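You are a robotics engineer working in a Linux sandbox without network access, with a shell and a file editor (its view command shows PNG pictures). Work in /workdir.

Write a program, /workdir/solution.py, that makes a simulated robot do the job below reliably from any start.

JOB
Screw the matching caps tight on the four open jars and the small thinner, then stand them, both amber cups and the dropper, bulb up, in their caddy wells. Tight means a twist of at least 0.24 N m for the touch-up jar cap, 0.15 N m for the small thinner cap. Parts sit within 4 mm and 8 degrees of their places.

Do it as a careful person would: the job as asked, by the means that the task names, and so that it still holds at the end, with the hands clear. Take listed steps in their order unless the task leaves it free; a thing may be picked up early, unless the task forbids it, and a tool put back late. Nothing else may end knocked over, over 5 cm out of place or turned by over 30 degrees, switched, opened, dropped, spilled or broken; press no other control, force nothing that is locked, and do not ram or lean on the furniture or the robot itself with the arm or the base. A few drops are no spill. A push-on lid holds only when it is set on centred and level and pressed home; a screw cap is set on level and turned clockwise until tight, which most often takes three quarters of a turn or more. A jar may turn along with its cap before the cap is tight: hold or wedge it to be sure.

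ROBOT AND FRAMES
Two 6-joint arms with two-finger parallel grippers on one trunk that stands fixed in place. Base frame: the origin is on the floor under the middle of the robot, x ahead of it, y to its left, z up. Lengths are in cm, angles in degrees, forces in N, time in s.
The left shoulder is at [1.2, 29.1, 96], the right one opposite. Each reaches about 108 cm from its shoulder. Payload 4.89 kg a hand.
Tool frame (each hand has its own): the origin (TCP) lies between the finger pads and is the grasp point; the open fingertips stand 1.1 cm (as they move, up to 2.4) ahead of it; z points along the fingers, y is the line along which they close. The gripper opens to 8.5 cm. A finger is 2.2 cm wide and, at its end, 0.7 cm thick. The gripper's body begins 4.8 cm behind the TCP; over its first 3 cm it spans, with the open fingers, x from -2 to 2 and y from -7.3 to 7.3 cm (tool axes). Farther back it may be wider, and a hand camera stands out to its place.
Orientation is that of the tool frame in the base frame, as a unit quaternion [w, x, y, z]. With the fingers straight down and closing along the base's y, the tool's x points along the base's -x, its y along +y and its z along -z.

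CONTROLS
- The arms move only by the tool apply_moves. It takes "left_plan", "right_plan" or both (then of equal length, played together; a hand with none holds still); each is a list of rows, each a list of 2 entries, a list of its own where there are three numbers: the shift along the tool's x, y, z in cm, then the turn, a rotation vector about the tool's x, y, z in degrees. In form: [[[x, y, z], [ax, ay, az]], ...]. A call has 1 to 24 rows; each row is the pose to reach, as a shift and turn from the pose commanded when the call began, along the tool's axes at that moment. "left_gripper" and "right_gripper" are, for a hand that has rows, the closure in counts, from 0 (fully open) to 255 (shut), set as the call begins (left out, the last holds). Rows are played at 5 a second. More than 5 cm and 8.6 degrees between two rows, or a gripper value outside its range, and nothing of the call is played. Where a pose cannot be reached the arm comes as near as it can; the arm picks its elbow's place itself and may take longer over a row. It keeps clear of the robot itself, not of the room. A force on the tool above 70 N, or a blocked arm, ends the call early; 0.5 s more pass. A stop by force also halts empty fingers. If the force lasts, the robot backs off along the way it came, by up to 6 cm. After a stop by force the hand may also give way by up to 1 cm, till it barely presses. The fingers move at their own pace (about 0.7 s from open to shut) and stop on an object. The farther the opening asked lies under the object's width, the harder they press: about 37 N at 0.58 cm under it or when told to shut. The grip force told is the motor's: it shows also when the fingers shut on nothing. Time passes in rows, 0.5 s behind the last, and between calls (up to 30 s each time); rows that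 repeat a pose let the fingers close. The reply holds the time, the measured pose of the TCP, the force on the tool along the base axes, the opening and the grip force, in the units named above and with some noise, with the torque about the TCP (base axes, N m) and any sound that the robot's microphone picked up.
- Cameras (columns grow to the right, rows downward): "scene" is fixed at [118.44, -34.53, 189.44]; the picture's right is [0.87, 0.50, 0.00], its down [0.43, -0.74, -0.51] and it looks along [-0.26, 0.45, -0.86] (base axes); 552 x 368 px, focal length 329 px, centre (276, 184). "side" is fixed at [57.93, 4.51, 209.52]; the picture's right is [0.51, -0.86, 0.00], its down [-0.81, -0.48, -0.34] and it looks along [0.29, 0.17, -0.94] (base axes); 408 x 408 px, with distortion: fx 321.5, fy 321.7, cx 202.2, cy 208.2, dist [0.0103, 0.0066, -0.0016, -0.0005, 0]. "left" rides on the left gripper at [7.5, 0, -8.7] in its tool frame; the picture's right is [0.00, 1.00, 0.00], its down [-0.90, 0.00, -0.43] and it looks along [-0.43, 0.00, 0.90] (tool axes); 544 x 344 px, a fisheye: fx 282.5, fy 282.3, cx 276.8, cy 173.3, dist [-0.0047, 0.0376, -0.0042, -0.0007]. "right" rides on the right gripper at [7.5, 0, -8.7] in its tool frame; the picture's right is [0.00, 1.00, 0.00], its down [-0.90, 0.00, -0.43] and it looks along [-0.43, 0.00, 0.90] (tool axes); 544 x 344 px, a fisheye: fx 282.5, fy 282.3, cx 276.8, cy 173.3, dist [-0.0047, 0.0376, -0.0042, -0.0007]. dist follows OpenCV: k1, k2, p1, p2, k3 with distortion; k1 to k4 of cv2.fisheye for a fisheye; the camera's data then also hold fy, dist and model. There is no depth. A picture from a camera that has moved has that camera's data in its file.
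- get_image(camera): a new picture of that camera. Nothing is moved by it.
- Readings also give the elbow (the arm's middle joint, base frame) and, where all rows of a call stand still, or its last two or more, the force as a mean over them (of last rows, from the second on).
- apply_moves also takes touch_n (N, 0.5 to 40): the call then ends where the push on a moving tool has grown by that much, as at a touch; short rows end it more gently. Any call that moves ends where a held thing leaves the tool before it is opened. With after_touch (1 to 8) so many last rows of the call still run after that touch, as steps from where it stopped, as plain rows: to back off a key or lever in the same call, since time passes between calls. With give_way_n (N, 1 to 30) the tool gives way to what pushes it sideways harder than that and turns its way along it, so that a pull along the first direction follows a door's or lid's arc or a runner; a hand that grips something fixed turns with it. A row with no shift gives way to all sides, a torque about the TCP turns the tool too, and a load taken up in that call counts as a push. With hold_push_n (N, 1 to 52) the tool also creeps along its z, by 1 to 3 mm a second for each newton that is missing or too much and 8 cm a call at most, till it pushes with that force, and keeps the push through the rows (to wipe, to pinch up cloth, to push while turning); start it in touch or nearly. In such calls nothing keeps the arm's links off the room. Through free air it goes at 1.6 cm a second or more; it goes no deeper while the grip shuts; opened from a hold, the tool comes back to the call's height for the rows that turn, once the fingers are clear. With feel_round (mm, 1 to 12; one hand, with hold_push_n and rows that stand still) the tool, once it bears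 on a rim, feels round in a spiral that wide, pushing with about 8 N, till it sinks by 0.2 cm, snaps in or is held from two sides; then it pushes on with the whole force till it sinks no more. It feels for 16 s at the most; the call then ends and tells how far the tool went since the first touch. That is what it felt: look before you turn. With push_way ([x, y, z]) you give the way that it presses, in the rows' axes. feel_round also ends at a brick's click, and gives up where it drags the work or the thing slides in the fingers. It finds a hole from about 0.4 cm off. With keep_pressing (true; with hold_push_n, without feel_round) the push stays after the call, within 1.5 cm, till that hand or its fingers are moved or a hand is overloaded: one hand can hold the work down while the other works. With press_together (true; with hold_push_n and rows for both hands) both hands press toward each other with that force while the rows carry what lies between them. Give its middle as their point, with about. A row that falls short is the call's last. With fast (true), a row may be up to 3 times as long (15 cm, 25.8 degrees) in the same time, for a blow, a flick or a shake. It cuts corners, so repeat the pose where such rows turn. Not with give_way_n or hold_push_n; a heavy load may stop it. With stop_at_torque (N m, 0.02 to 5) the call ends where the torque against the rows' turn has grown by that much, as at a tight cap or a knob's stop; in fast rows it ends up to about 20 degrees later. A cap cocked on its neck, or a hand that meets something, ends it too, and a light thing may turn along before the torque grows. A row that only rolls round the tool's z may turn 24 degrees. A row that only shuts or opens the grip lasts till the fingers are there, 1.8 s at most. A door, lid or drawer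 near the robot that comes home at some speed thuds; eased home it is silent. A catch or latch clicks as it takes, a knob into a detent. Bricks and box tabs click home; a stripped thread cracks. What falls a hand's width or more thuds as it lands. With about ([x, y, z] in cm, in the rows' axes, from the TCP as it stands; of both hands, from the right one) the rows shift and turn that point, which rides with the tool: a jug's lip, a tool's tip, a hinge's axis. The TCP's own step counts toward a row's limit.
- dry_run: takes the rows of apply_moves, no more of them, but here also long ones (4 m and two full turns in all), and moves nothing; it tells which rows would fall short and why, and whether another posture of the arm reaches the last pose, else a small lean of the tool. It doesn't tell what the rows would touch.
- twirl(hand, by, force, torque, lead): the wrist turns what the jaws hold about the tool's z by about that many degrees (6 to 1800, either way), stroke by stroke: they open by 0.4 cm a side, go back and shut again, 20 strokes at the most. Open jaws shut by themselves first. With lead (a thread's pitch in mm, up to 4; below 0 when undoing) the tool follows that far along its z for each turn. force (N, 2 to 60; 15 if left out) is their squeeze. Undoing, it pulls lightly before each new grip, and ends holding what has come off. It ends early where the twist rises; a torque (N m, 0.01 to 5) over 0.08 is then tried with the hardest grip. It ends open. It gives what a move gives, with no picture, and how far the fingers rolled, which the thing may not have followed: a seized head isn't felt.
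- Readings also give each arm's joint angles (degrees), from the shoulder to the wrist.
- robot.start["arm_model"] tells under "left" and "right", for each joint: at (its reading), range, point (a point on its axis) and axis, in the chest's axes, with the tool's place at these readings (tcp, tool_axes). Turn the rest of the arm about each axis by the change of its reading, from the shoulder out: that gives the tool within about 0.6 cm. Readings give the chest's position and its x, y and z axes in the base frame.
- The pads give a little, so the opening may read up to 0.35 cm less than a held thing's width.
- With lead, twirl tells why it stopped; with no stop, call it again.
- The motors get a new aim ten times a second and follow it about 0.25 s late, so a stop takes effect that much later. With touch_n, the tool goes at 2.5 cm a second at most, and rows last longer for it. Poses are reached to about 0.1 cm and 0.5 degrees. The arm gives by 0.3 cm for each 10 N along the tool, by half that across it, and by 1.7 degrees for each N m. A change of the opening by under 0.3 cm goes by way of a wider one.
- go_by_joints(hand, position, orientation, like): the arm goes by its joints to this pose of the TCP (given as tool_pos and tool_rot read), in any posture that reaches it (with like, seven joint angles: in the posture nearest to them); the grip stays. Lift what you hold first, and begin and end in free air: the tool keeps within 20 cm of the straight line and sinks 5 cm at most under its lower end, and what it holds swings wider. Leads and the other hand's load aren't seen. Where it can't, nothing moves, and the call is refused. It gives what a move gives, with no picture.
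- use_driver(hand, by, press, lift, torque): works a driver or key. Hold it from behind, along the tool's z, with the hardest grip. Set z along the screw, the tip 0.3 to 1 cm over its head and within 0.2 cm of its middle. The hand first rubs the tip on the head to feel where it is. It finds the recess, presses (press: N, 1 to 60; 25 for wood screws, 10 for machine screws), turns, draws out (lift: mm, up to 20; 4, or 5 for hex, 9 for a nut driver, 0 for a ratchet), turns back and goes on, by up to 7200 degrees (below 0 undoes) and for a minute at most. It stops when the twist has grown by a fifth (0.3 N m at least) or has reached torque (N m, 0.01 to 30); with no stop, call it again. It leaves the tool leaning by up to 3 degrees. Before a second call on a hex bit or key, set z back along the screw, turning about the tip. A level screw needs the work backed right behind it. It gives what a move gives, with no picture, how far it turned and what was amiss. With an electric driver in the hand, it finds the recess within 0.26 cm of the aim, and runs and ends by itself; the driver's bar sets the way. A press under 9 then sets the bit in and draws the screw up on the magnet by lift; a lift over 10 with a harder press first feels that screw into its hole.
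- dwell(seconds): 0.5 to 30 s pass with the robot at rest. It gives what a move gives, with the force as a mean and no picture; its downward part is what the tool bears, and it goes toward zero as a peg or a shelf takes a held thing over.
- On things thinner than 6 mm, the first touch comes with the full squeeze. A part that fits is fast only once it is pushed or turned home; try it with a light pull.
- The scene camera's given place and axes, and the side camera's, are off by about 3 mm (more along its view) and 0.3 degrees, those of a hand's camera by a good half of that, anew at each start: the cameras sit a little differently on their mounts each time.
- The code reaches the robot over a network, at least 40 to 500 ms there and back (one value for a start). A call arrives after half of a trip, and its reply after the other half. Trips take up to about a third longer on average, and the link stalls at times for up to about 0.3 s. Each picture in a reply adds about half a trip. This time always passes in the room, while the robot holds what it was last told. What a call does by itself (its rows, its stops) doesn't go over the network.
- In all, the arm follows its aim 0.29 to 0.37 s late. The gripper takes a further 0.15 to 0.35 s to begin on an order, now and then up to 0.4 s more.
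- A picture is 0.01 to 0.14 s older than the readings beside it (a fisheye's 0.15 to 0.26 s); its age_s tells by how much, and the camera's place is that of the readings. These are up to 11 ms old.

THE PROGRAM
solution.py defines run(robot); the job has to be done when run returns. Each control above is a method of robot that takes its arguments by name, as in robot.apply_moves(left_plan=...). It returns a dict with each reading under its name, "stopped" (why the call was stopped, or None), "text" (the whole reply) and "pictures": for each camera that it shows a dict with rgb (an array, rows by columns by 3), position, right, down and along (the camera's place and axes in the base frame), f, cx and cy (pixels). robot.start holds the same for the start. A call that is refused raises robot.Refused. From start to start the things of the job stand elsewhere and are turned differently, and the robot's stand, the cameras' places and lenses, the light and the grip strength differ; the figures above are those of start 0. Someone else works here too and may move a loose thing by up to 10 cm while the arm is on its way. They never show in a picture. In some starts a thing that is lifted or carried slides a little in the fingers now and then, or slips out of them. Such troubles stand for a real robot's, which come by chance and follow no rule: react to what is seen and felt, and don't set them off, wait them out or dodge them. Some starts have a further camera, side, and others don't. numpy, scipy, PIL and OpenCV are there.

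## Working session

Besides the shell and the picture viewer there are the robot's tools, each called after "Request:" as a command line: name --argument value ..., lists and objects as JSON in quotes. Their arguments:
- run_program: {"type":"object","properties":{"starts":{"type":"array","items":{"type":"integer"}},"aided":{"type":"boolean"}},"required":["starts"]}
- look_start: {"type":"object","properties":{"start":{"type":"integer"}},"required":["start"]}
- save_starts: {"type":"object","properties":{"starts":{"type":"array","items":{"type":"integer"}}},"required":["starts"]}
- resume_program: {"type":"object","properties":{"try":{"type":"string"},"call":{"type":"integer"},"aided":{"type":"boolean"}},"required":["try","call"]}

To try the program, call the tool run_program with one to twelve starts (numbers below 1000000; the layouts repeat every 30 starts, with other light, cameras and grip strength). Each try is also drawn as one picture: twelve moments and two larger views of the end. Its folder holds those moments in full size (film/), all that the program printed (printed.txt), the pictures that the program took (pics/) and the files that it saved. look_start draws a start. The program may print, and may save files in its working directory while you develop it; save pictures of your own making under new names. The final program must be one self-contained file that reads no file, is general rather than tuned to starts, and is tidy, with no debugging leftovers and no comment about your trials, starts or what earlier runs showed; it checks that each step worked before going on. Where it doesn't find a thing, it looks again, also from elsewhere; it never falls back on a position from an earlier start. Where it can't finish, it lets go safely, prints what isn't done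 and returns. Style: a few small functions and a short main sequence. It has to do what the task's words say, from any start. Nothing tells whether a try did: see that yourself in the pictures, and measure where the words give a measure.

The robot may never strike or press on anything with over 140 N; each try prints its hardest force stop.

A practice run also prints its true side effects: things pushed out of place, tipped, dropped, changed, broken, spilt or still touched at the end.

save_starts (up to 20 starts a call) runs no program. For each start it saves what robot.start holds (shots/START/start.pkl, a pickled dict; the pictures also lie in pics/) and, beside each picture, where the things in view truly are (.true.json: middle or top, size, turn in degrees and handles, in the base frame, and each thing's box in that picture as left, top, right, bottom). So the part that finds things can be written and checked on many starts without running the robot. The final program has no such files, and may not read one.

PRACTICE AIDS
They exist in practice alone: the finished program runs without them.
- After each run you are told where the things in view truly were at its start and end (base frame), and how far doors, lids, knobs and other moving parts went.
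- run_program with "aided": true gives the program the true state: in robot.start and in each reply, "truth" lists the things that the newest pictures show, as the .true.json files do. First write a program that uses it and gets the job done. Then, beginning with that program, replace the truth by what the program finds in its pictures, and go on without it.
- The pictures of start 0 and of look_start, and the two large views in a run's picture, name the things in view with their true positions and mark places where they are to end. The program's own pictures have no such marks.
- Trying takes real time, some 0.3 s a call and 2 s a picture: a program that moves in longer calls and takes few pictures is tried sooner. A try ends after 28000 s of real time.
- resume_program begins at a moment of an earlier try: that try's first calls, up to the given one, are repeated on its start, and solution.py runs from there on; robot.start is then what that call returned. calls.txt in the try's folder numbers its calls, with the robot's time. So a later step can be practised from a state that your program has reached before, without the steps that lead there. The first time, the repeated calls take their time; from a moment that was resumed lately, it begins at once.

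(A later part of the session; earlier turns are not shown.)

```bash
cd /workdir; cat $(ls -d runs/* | tail -1)/printed.txt
```

```text
move[68 30 90] t1.8 left p[67.88 29.92 89.93] F[0.1, 0.1, -0.4] M[-0.02, 0.0, 0.0] w8.53 g0.0 q7 -1.2  
move[70 32 78] t3.8 left p[69.8  31.84 78.06] F[0.4, 0.4, -0.5] M[0.0, 0.03, -0.03] w1.17 g0.1 q7 -2.9  
rows t5.2 left p[69.8  31.84 78.07] F[-0.5, -0.1, -0.3] M[0.0, -0.05, -0.04] w1.17 g0.0 q7 -2.9  
rows t6.6 left p[69.8  31.84 78.07] F[0.3, -0.1, -0.1] M[-0.01, 0.01, -0.01] w1.17 g0.0 q7 -2.9  
move[70 32 75] t9.8 left p[70.02 32.01 76.44] F[0.0, 0.1, 0.9] M[0.01, 0.02, -0.01] w1.17 g0.0 q7 -3.1 stopped in row 13 (left hand): the force on the tool changed by as much as was asked; the commanded pose now lies on the row's line, as far along as the tool got ["stopped in row 13 (left hand): the force on the tool changed by as much as was asked; the commanded pose now lies on the row's line, as far along as the tool got"]
rows t11.2 left p[70.02 32.01 76.44] F[0.6, -0.3, 0.4] M[-0.01, -0.05, -0.02] w1.17 g0.0 q7 -3.1  
move[70 32 77] t12.6 left p[69.95 31.93 76.92] F[-0.2, 0.2, -0.4] M[0.03, 0.0, 0.03] w3.4 g0.0 q7 -3.0  
move[70 32 75] t14.6 left p[69.95 32.02 76.31] F[0.3, 0.5, 0.6] M[-0.02, 0.03, -0.01] w3.4 g0.0 q7 -3.1 stopped in row 7 (left hand): the force on the tool changed by as much as was asked; the commanded pose now lies on the row's line, as far along as the tool got ["stopped in row 7 (left hand): the force on the tool changed by as much as was asked; the commanded pose now lies on the row's line, as far along as the tool got"]
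rows t16.0 left p[69.96 32.01 76.31] F[0.3, -0.8, 0.2] M[-0.01, 0.02, -0.03] w3.4 g0.1 q7 -3.1  
move[70 32 86] t17.4 left p[69.81 32.   85.95] F[0.3, 0.6, -0.8] M[0.02, 0.0, 0.0] w5.0 g0.1 q7 -3.1  
move[73.5  1.  86. ] t20.5 left p[73.43  0.99 85.95] F[0.4, 0.7, 0.1] M[0.01, 0.01, -0.02] w5.0 g0.0 q7 111.4  
move[73.5  1.  77.5] t21.9 left p[73.43  0.88 77.43] F[0.7, 0.4, 1.9] M[0.01, 0.01, -0.02] w5.0 g0.0 q7 111.4  
move[73.57  1.12 77.57] t22.8 left p[73.51  1.03 77.46] F[-0.1, 1.2, 0.4] M[0.01, -0.03, 0.03] w5.0 g0.1 q7 111.3  
move[73.56  1.09 77.61] t23.8 left p[73.51  1.02 77.57] F[-0.3, 0.5, 0.4] M[-0.05, 0.02, -0.01] w5.0 g0.1 q7 111.2  
move[73.55  1.07 77.54] t24.8 left p[73.51  1.02 77.57] F[0.0, 0.0, 0.3] M[-0.02, -0.03, -0.01] w5.0 g0.0 q7 111.2  
move[73.54  1.05 77.47] t25.7 left p[73.51  1.02 77.57] F[-0.7, 0.5, 0.4] M[0.03, 0.01, -0.01] w5.0 g0.1 q7 111.2  
move[73.54  1.05 76.67] t26.7 left p[73.51  1.02 76.71] F[0.2, 0.7, -0.5] M[0.0, 0.04, 0.01] w5.0 g0.0 q7 111.2  
       [('-up jar', [71.8, 17.5, 76.4], -12.0, 0), ('jar cap', [73.5, 1.0, 74.8], 6.0, 0)]
grip255 t28.1 left p[73.51  1.02 76.7 ] F[-0.3, 0.2, 0.2] M[-0.03, 0.04, 0.02] w3.32 g41.6 q7 111.2  
       [('-up jar', [71.8, 17.5, 76.4], -12.0, 0), ('jar cap', [73.5, 1.0, 74.8], 6.0, 0)]
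move[73.5  1.  84. ] t29.3 left p[73.52  1.04 83.92] F[-0.2, 0.3, -0.1] M[0.01, -0.01, -0.03] w3.32 g41.6 q7 111.2  
       [('-up jar', [71.8, 17.5, 76.4], -12.0, 0), ('jar cap', [73.5, 1.0, 82.0], 6.0, 0)]
move[71.8 17.5 83. ] t31.6 left p[71.87 17.45 83.1 ] F[-0.6, 1.5, -0.2] M[0.0, 0.0, -0.01] w3.32 g42.0 q7 149.3  
       [('-up jar', [71.8, 17.5, 76.4], -12.0, 0), ('jar cap', [71.9, 17.4, 81.2], 56.0, 0)]
move[71.73 17.55 82.9 ] t32.6 left p[71.94 17.48 83.  ] F[0.0, 0.1, 0.0] M[0.0, 0.01, -0.01] w3.32 g41.8 q7 149.2  
       [('-up jar', [71.8, 17.5, 76.4], -12.0, 0), ('jar cap', [72.0, 17.4, 81.1], 56.0, 0)]
move[71.59 17.57 82.9 ] t33.6 left p[71.7  17.55 82.98] F[-0.5, 0.3, 1.6] M[-0.02, 0.01, 0.0] w3.32 g41.9 q7 149.2  
       [('-up jar', [71.8, 17.5, 76.4], -12.0, 0), ('jar cap', [71.8, 17.5, 81.1], 56.0, 0)]
move[71.69 17.52 82.92] t34.5 left p[71.81 17.46 82.99] F[0.9, -0.3, -0.1] M[0.01, 0.03, -0.01] w3.32 g42.2 q7 149.3  
       [('-up jar', [71.8, 17.5, 76.4], -12.0, 0), ('jar cap', [71.8, 17.4, 81.1], 56.0, 0)]
move[71.68 17.56 82.93] t35.5 left p[71.72 17.53 82.97] F[-0.6, -0.1, 0.4] M[0.01, -0.02, 0.01] w3.32 g41.6 q7 149.2  
       [('-up jar', [71.8, 17.5, 76.4], -12.0, 0), ('jar cap', [71.8, 17.5, 81.1], 56.0, 0)]
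move[71.68 17.56 79.93] t40.0 left p[71.7  17.58 80.6 ] F[0.2, 0.3, 1.2] M[0.02, 0.01, 0.0] w3.32 g41.6 q7 149.2 stopped in row 18 (left hand): the force on the tool changed by as much as was asked; the commanded pose now lies on the row's line, as far along as the tool got ["stopped in row 18 (left hand): the force on the tool changed by as much as was asked; the commanded pose now lies on the row's line, as far along as the tool got"]
       [('-up jar', [71.8, 17.5, 76.4], -12.0, 0), ('jar cap', [71.8, 17.5, 78.7], 56.0, 0)]
rows t41.4 left p[71.7  17.58 80.6 ] F[0.3, 0.5, -0.4] M[0.02, -0.01, 0.01] w3.32 g41.9 q7 149.2  
       [('-up jar', [71.8, 17.5, 76.4], -12.0, 0), ('jar cap', [71.8, 17.5, 78.7], 56.0, 0)]
roll40 t42.7 left p[71.78 17.58 80.56] F[-1.6, 1.0, 10.6] M[0.04, 0.11, 0.03] w3.32 g41.3 q7 109.4  
       [('-up jar', [71.8, 17.5, 76.4], -25.0, 0), ('jar cap', [71.8, 17.5, 78.7], 17.0, 0)]
roll40 t43.9 left p[71.78 17.55 80.54] F[1.6, 0.3, 7.7] M[-0.02, -0.05, 0.02] w3.32 g41.9 q7 69.4  
       [('-up jar', [71.8, 17.5, 76.4], -27.0, 0), ('jar cap', [71.8, 17.5, 78.7], -23.0, 0)]
roll40 t45.1 left p[71.79 17.52 80.5 ] F[0.6, -1.6, 7.0] M[-0.13, -0.01, 0.04] w3.32 g41.6 q7 29.4  
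       [('-up jar', [71.8, 17.5, 76.4], -28.0, 0), ('jar cap', [71.7, 17.5, 78.6], -63.0, 0)]
roll40 t46.2 left p[71.75 17.49 80.47] F[0.2, -1.3, 7.5] M[-0.08, 0.1, 0.02] w3.32 g41.6 q7 -10.3  
       [('-up jar', [71.7, 17.5, 76.4], -29.0, 0), ('jar cap', [71.7, 17.5, 78.6], -103.0, 0)]
roll40 t47.4 left p[71.75 17.48 80.44] F[0.6, -1.1, 7.1] M[-0.07, 0.07, 0.05] w3.32 g41.9 q7 -50.4  
       [('-up jar', [71.7, 17.5, 76.4], -30.0, 0), ('jar cap', [71.7, 17.5, 78.6], -143.0, 0)]
roll40 t48.6 left p[71.74 17.52 80.4 ] F[-2.3, -0.5, 7.8] M[0.06, 0.2, 0.04] w3.32 g41.7 q7 -90.5  
       [('-up jar', [71.8, 17.6, 76.4], -31.0, 0), ('jar cap', [71.8, 17.6, 78.5], 177.0, 0)]
roll40 t49.8 left p[71.74 17.54 80.38] F[-1.7, 0.0, 6.3] M[0.06, 0.07, 0.03] w3.32 g42.2 q7 -130.3  
       [('-up jar', [71.8, 17.6, 76.4], -32.0, 0), ('jar cap', [71.8, 17.6, 78.5], 137.0, 0)]
roll40 t51.0 left p[71.75 17.56 80.35] F[-1.5, 0.6, 8.5] M[0.05, 0.13, 0.03] w3.32 g41.6 q7 -170.4  
       [('-up jar', [71.8, 17.6, 76.4], -33.0, 0), ('jar cap', [71.8, 17.6, 78.5], 97.0, 0)]
rows t52.4 left p[71.76 17.56 80.35] F[-0.4, 0.1, 7.5] M[0.05, 0.06, 0.0] w3.32 g41.7 q7 -170.5  
       [('-up jar', [71.8, 17.6, 76.4], -33.0, 0), ('jar cap', [71.8, 17.6, 78.5], 97.0, 0)]
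grip118 t54.3 left p[71.76 17.55 80.36] F[-0.5, -0.6, -0.3] M[0.01, -0.01, 0.0] w4.63 g0.0 q7 -170.5  
       [('-up jar', [71.8, 17.6, 76.4], -33.0, 0), ('jar cap', [71.8, 17.6, 78.5], 97.0, 0)]
roll-300 t58.1 left p[71.76 17.65 80.01] F[0.4, 0.3, 0.5] M[-0.03, -0.04, 0.0] w4.63 g0.0 q7 129.2  
       [('-up jar', [71.8, 17.6, 76.4], -33.0, 0), ('jar cap', [71.8, 17.6, 78.5], 97.0, 0)]
grip255 t59.5 left p[71.75 17.63 80.02] F[-0.4, -0.3, 0.1] M[0.02, 0.0, 0.0] w3.29 g41.3 q7 129.2  
       [('-up jar', [71.8, 17.5, 76.4], -33.0, 0), ('jar cap', [71.8, 17.5, 78.5], 97.0, 0)]
roll60 t60.9 left p[71.86 17.6  79.95] F[-1.4, 1.2, 22.4] M[0.07, 0.22, 0.08] w3.29 g41.7 q7 69.5  
       [('-up jar', [71.8, 17.5, 76.4], -38.0, 0), ('jar cap', [71.8, 17.5, 78.4], 37.0, 0)]
rows t62.2 left p[71.88 17.58 79.95] F[-2.7, 0.8, 24.1] M[0.08, 0.2, -0.05] w3.29 g41.5 q7 69.4  
       [('-up jar', [71.9, 17.5, 76.4], -39.0, 0), ('jar cap', [71.8, 17.5, 78.4], 37.0, 0)]
roll60 t63.6 left p[71.97 17.48 79.9 ] F[-0.7, -1.2, 23.7] M[-0.07, 0.15, 0.06] w3.29 g42.0 q7 9.6  
       [('-up jar', [71.9, 17.5, 76.4], -39.0, 0), ('jar cap', [71.9, 17.5, 78.4], -23.0, 0)]
rows t65.0 left p[71.99 17.48 79.9 ] F[-1.8, -1.6, 26.6] M[-0.09, 0.21, 0.0] w3.29 g42.2 q7 9.5  
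       [('-up jar', [71.9, 17.5, 76.4], -39.0, 0), ('jar cap', [71.9, 17.5, 78.4], -23.0, 0)]
roll60 t66.4 left p[71.96 17.48 79.88] F[-0.5, -2.4, 25.5] M[-0.08, 0.11, 0.18] w3.29 g41.8 q7 -50.4  
       [('-up jar', [71.9, 17.6, 76.4], -82.0, 0), ('jar cap', [71.9, 17.6, 78.3], -83.0, 0)]
rows t67.8 left p[71.98 17.48 79.88] F[-1.4, -0.7, 24.6] M[-0.02, 0.14, -0.01] w3.29 g41.7 q7 -50.8  
       [('-up jar', [71.9, 17.6, 76.4], -83.0, 0), ('jar cap', [71.9, 17.6, 78.3], -83.0, 0)]
roll60 t69.2 left p[71.98 17.48 79.88] F[-1.2, -0.3, 24.2] M[0.08, 0.2, 0.11] w3.29 g41.9 q7 -110.4  
       [('-up jar', [72.0, 17.6, 76.4], -142.0, 0), ('jar cap', [72.0, 17.6, 78.3], -143.0, 1)]
rows t70.5 left p[71.99 17.5  79.88] F[-1.1, -1.3, 24.6] M[0.04, 0.16, 0.0] w3.29 g41.5 q7 -110.8  
       [('-up jar', [72.0, 17.6, 76.4], -143.0, 0), ('jar cap', [72.0, 17.6, 78.3], -143.0, 1)]
roll60 t71.9 left p[71.95 17.48 79.88] F[-0.4, -1.9, 24.9] M[0.01, 0.17, 0.14] w3.29 g42.0 q7 -170.4  
       [('-up jar', [72.1, 17.5, 76.4], 158.0, 1), ('jar cap', [72.1, 17.5, 78.3], 157.0, 1)]
rows t73.3 left p[71.98 17.49 79.88] F[-2.5, -1.4, 24.8] M[0.03, 0.18, 0.0] w3.29 g42.1 q7 -170.8  
       [('-up jar', [72.1, 17.5, 76.4], 157.0, 1), ('jar cap', [72.1, 17.5, 78.3], 156.0, 1)]
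grip118 t75.1 left p[71.98 17.51 79.83] F[-0.7, -0.2, -0.3] M[-0.03, 0.0, 0.02] w4.51 g0.1 q7 -170.8  
       [('-up jar', [72.1, 17.5, 76.4], 157.0, 0), ('jar cap', [72.1, 17.5, 78.4], 156.0, 0)]
roll-300 t78.9 left p[71.77 17.62 78.66] F[0.3, 0.6, 0.7] M[0.0, 0.02, -0.01] w4.51 g0.1 q7 129.5  
       [('-up jar', [72.1, 17.5, 76.4], 157.0, 0), ('jar cap', [72.1, 17.5, 78.4], 156.0, 0)]
grip255 t80.2 left p[71.77 17.6  78.67] F[-0.4, 0.6, 0.8] M[-0.01, -0.01, -0.01] w3.25 g42.1 q7 129.5  
       [('-up jar', [71.9, 17.4, 76.4], 157.0, 0), ('jar cap', [71.9, 17.4, 78.4], 156.0, 0)]
roll60 t81.6 left p[72.13 17.46 78.64] F[-1.5, -2.4, 35.9] M[-0.11, 0.19, 0.19] w3.25 g42.0 q7 69.6  
       [('-up jar', [72.0, 17.2, 76.4], 99.0, 1), ('jar cap', [72.0, 17.2, 78.3], 96.0, 1)]
rows t83.0 left p[72.16 17.45 78.63] F[-4.8, 0.5, 46.4] M[-0.07, 0.33, 0.0] w3.25 g41.4 q7 69.1  
       [('-up jar', [72.0, 17.2, 76.4], 99.0, 0), ('jar cap', [72.0, 17.2, 78.3], 95.0, 1)]
roll60 t85.1 left p[72.23 17.43 78.62] F[-1.0, -2.8, 44.5] M[-0.06, 0.28, 0.09] w3.25 g41.9 q7 9.5  
       [('-up jar', [72.0, 17.4, 76.4], 40.0, 1), ('jar cap', [72.0, 17.4, 78.3], 36.0, 1)]
rows t86.4 left p[72.23 17.44 78.62] F[0.5, -3.5, 45.0] M[-0.11, 0.3, 0.0] w3.25 g41.9 q7 9.3  
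       [('-up jar', [72.0, 17.4, 76.4], 40.0, 0), ('jar cap', [72.0, 17.4, 78.3], 36.0, 0)]
roll60 t88.2 left p[72.2  17.39 78.6 ] F[-1.2, -1.8, 45.1] M[-0.07, 0.23, 0.15] w3.25 g42.0 q7 -50.1  
       [('-up jar', [72.1, 17.6, 76.4], -18.0, 0), ('jar cap', [72.1, 17.6, 78.3], -24.0, 0)]
rows t89.8 left p[72.21 17.42 78.57] F[-0.1, -2.9, 45.7] M[0.0, 0.22, 0.06] w3.25 g42.0 q7 -50.6  
       [('-up jar', [72.1, 17.6, 76.4], -19.0, 0), ('jar cap', [72.1, 17.6, 78.3], -24.0, 0)]
roll60 t91.6 left p[72.25 17.42 78.55] F[-0.2, -2.9, 44.3] M[-0.08, 0.18, 0.18] w3.25 g41.9 q7 -110.2  
       [('-up jar', [72.4, 17.6, 76.4], -78.0, 1), ('jar cap', [72.4, 17.6, 78.3], -84.0, 1)]
rows t93.0 left p[72.25 17.44 78.55] F[-1.1, -2.8, 43.8] M[0.0, 0.17, -0.02] w3.25 g41.5 q7 -110.5  
       [('-up jar', [72.4, 17.7, 76.4], -79.0, 1), ('jar cap', [72.4, 17.7, 78.3], -84.0, 1)]
roll60 t94.8 left p[72.25 17.45 78.53] F[0.4, -1.7, 44.5] M[-0.04, 0.07, 0.17] w3.25 g41.4 q7 -170.2  
       [('-up jar', [72.5, 17.5, 76.4], -138.0, 1), ('jar cap', [72.5, 17.5, 78.3], -144.0, 1)]
rows t96.1 left p[72.25 17.46 78.52] F[-0.7, 0.0, 46.4] M[0.03, 0.04, 0.04] w3.25 g41.3 q7 -170.6  
       [('-up jar', [72.5, 17.5, 76.4], -139.0, 0), ('jar cap', [72.5, 17.5, 78.3], -144.0, 1)]
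grip106 t98.4 left p[72.29 17.51 78.58] F[-0.3, 0.6, 0.5] M[-0.02, 0.0, 0.0] w5.0 g0.1 q7 -170.7  
       [('-up jar', [72.6, 17.5, 76.4], -139.0, 0), ('jar cap', [72.6, 17.5, 78.4], -144.0, 0)]
move[71.8 17.5 90. ] t99.7 left p[71.61 17.55 87.67] F[-0.1, 0.1, -0.1] M[-0.02, 0.02, 0.02] w5.0 g0.0 q7 -170.6  
       [('-up jar', [72.6, 17.5, 76.4], -139.0, 0), ('jar cap', [72.6, 17.5, 78.4], -144.0, 0)]
```

```bash
cd /workdir; cat > dev/kin0.py <<'E'
import numpy as np, pickle, time, json
from scipy.spatial.transform import Rotation as Rot
np.set_printoptions(suppress=True,linewidth=200)
SIDE={'left':-1.0,'right':1.0}
STILL=[[0,0,0],[0,0,0]]
def frame(pose):
    pose=np.asarray(pose,float)
    a,t=np.radians(pose[...,3]),np.radians(pose[...,4])
    ca,sa,ct,st=np.cos(a),np.sin(a),np.cos(t),np.sin(t)
    return np.stack([np.stack([-ca*ct,-sa*ct,-st],-1),np.stack([-sa,ca,0*a],-1),np.stack([ca*st,sa*st,-ct],-1)],-1)
def joints(hand,pose):
    pose=np.asarray(pose,float)*[1,SIDE[hand],1,SIDE[hand],1]
    R=frame(pose); c=pose[...,:3]-24.2*R[...,2]-[6,-42,96]
    d=np.maximum(np.hypot(c[...,0],c[...,1]),13.5)
    q1=np.arctan2(c[...,1],c[...,0])-np.arcsin(13.4/d)
    a=np.radians(pose[...,3])-q1; t=np.radians(pose[...,4])
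    side=np.arcsin(np.sin(a)*np.sin(t)); pitch=-np.arctan2(np.cos(a)*np.sin(t),np.cos(t))
    roll=np.arctan2(np.sin(a)*np.cos(t),np.cos(a)); roll+=2*np.pi*np.round((a-roll)/(2*np.pi))
    r=np.sqrt(d*d-13.4**2)-10*np.cos(pitch); h=c[...,2]+10*np.sin(pitch)
    span=np.hypot(r,h)
    el=np.arccos(np.clip((span**2-42.5**2-39.2**2)/(2*42.5*39.2),-1,1))
    q2=np.arctan2(r,h)-np.arctan2(39.2*np.sin(el),42.5+39.2*np.cos(el))
    return np.degrees(np.stack([q1,q2,el,q2+el-pitch,np.pi/2-side,-roll],-1)),span
def ok(hand,pose,far=80.5):
    q,span=joints(hand,pose)
    return (span<far)&(q[...,2]<145)&(q[...,3]<175)&(q[...,3]>-20)&(np.abs(q[...,4]-90)<73)&(np.abs(q[...,5])<171)
def quat_R(q): return Rot.from_quat([q[1],q[2],q[3],q[0]]).as_matrix()
def counts(w): return int(np.clip(round((8.52-w)*30),0,255))
class B:
    def __init__(s,robot):
        s.r=robot; s.last=robot.start; s.n=0; s.watch=[]; s.t0=time.time()
        s.cmd={h:np.r_[s.last[h+'_tool_pos'],0,0] for h in SIDE}
        for h in SIDE: s.sync(h)
    def meas(s,h):
        R=quat_R(s.last[h+'_tool_rot']); a=np.degrees(np.arctan2(-R[0,1],R[1,1])); a+=360*np.round((s.cmd[h][3]-a)/360)
        return np.r_[s.last[h+'_tool_pos'],a,np.degrees(np.arctan2(-R[2,0],-R[2,2]))]
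    def sync(s,h): s.cmd[h]=s.meas(h)
    def call(s,name,**k):
        r=getattr(s.r,name)(**k)
        if 'left_tool_pos' in r: s.last=r
        return r
    def rep(s,h,tag=''):
        r=s.last
        std=('clock','left_','right_','chest','left j','right j','stopped')
        extra=[l for l in r['text'].split('\n') if not l.startswith(std)]
        print(f"{tag} t{r['clock']} rt{time.time()-s.t0:.0f} {h} p{np.round(s.meas(h),2)} F{r[h+'_contact_force']} M{r[h+'_moment']} w{r[h+'_gripper_width']} g{r[h+'_grasp_force']}",(r['stopped'] or '')[:150],extra or '')
        if 'truth' in r and s.watch:
            print('      ',[(t['name'][-7:],t['centre'],t.get('yaw'),t.get('tilt')) for t in r['truth'] if any(np.hypot(t['centre'][0]-w[0],t['centre'][1]-w[1])<3 for w in s.watch)])
    def play(s,paths,tag='',**k):
        n=max(len(p) for p in paths.values())
        paths={h:np.vstack([p]+[p[-1:]]*(n-len(p))) for h,p in paths.items()}
        for i in range(0,n,24):
            for h,p in paths.items():
                p=p[i:i+24]; R0=frame(s.cmd[h])
                k[h+'_plan']=np.stack([(p[:,:3]-s.cmd[h][:3])@R0,Rot.from_matrix(R0.T@frame(p)).as_rotvec(degrees=True)],1).tolist()
                s.cmd[h]=p[-1].copy()
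            r=s.call('apply_moves',**k)
            for h in paths:
                e=s.meas(h)-s.cmd[h]
                s.rep(h,tag+f' e{np.round(e,2)}')
                if r['stopped'] or np.abs(e[:3]).max()>0.8 or np.abs(e[3:]).max()>3: s.sync(h)
            if r['stopped']: break
        return r
    def line(s,a,b,step,ang):
        d=np.asarray(b,float)-a; n=max(1,int(np.ceil(max(np.linalg.norm(d[:3])/step,np.hypot(d[3],d[4])/ang))))
        return a+d*np.arange(1,n+1)[:,None]/n
    def go(s,h,*ways,w=None,step=4.5,ang=8,hold=0,**k):
        P=[s.cmd[h][None]]
        for p in ways: P.append(s.line(P[-1][-1],p,step,ang))
        P=np.vstack(P[1:]+[P[-1][-1:]]*hold)
        if w is not None: k[h+'_gripper']=counts(w)
        return s.play({h:P},'go',**k)
    def both(s,l,r,step=4.5,ang=8,hold=0,**k):
        P={h:s.line(s.cmd[h],p,step,ang) for h,p in (('left',l),('right',r))}
        return s.play({h:np.vstack([p]+[p[-1:]]*hold) for h,p in P.items()},'both',**k)
    def grip(s,h,w,**k): return s.go(h,s.cmd[h],w=w,**k)
    def settle(s,h,p,tol=0.06):
        for i in range(2):
            e=np.array(p)-s.meas(h)
            if np.linalg.norm(e[:2])<tol: break
            s.go(h,s.cmd[h]+e*[1,1,1,0,0])
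    def shot(s,cam,name=None):
        r=s.call('get_image',camera=cam)
        s.n+=1
        pickle.dump({'pic':r['pictures'][cam],'cam':cam,'read':{k:v for k,v in s.last.items() if k not in('pictures','truth')},'truth':r.get('truth'),'cmd':dict(s.cmd)},open(f'shot_{s.n:03d}_{name or cam}.pkl','wb'))
        return r
def things(t,name): return [x for x in t if x['name']==name]
E
python3 - <<'E'
exec(open('/workdir/dev/kin0.py').read())
print(joints('left',[55.26,9.31,101.47,0,0]),[20.5, 13.8, 93.4, 107.2, 90.0, 20.4])
print(joints('right',[58,-12,100,90,50]),[-2.2, 11.9, 111.3, 120.4, 40.1, -93.4])
print(joints('left',[55,10,100,90,0]),[19.9, 13.6, 95.9, 109.2, 90.0, 110.2])
print(joints('left',[45.86,37.03,92.12,0,41]),[-21.2, -9.5, 159.2, 188.7, 76.5, -16.5])
print(joints('right',[77.7,-3.09,81.08,0,0]),[19.0, 54.3, 58.9, 113.1, 90.0, 19.1])
E
cat > dev/p2.py <<'E'
def cam_pose(h,target,dist,A,T,ahead=14):
    """pose whose camera sees target at dist, `ahead` degrees off the tool's z"""
    R=frame([0,0,0,A,T]); a=np.radians(ahead)
    return np.r_[np.asarray(target)-R@(np.array([7.5,0,-8.7])+dist*np.array([-np.sin(a),0,np.cos(a)])),A,T]
def first_ok(h,poses):
    for p in poses:
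        if ok(h,p): return p
def run(robot):
    b=B(robot); T=robot.start['truth']; rng=np.random.default_rng(int(abs(robot.start['left_tool_pos'][0])*100))
    pickle.dump(robot.start,open('start.pkl','wb'))
    cad=things(T,'paint caddy')[0]; c=np.array(cad['centre'])+[0,0,1.2]; A=cad['yaw']+90
    u=np.array([-np.sin(np.radians(A)),np.cos(np.radians(A)),0])
    F=dict(step=8,ang=16,fast=True,hold=2)
    def sv(h,du,dist=36): return first_ok(h,[cam_pose(h,c+du*u,dist,A,t) for t in range(0,50,5)]+[cam_pose(h,c+du*u,dist,0,t) for t in range(0,50,5)])
    home={'left':np.array([55,35,102,0,0.]),'right':np.array([55,-35,102,0,0.])}
    b.both(sv('left',27),sv('right',-22),**F); b.shot('left','survey'); b.shot('right','survey')
    for h in ('left','right'):
        o='left' if h=='right' else 'right'; s=SIDE[h]
        views=[first_ok(h,[cam_pose(h,c,d,a,t+dt) for dt in np.arange(0,50,5)*np.sign(t+.1)]) for d,a,t in ((34,0,0),(22,s*20,25),(26,s*150,-15),(22,s*80,0))]
        for i,v in enumerate(views):
            if v is None: print('no view',h,i); continue
            if i==0: b.both(*( (v,home[o]) if h=='left' else (home[o],v)),**F)
            else: b.go(h,v,**F)
            b.shot(h,'calib')
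        items=[t for t in T if any(k in t['name'] for k in ('jar','thinner','amber','dropper'))]
        items=[t for t in items if ((np.array(t['centre'])-c)@u>2)==(h=='left')]
        items.sort(key=lambda t:abs((np.array(t['centre'])-c)@u))
        for t in items:
            a0=rng.uniform(-60,60)+s*30; top=t['foot_top_z'][1]
            ps=[np.r_[np.r_[t['centre'][:2],top]-frame([0,0,0,a,tl])[:,2]*max(7,(87.5-top)/np.cos(np.radians(tl))),a,tl] for tl in range(0,41,5) for a in (a0,s*25)]
            p=first_ok(h,ps)
            if p is None: print('no look',t); continue
            b.go(h,p,**F); b.shot(h,'look')
        b.go(h,b.cmd[h]+[-4,0,8,0,0],**F)
E
cat dev/kin0.py dev/p2.py > solution.py
```

```text
(array([ 20.46875604,  13.80053626,  93.41684053, 107.21737679,  90.        ,  20.46875604]), np.float64(56.07408978431141)) [20.5, 13.8, 93.4, 107.2, 90.0, 20.4]
(array([ -2.14502352,  11.97160145, 111.42091317, 120.83846529,  40.0478224 , -93.33485316]), np.float64(46.10844058009987)) [-2.2, 11.9, 111.3, 120.4, 40.1, -93.4]
(array([ 19.91068331,  13.64070974,  95.88410526, 109.524815  ,  90.        , 109.91068331]), np.float64(54.78416498025397)) [19.9, 13.6, 95.9, 109.2, 90.0, 110.2]
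(array([-21.46055814,  -9.64050007, 159.22581151, 188.55882055,  76.11191433, -16.52499211]), np.float64(15.083704066446366)) [-21.2, -9.5, 159.2, 188.7, 76.5, -16.5]
(array([ 19.03338902,  54.24117732,  59.13927387, 113.38045119,  90.        ,  19.03338902]), np.float64(71.0777692038649)) [19.0, 54.3, 58.9, 113.1, 90.0, 19.1]
```

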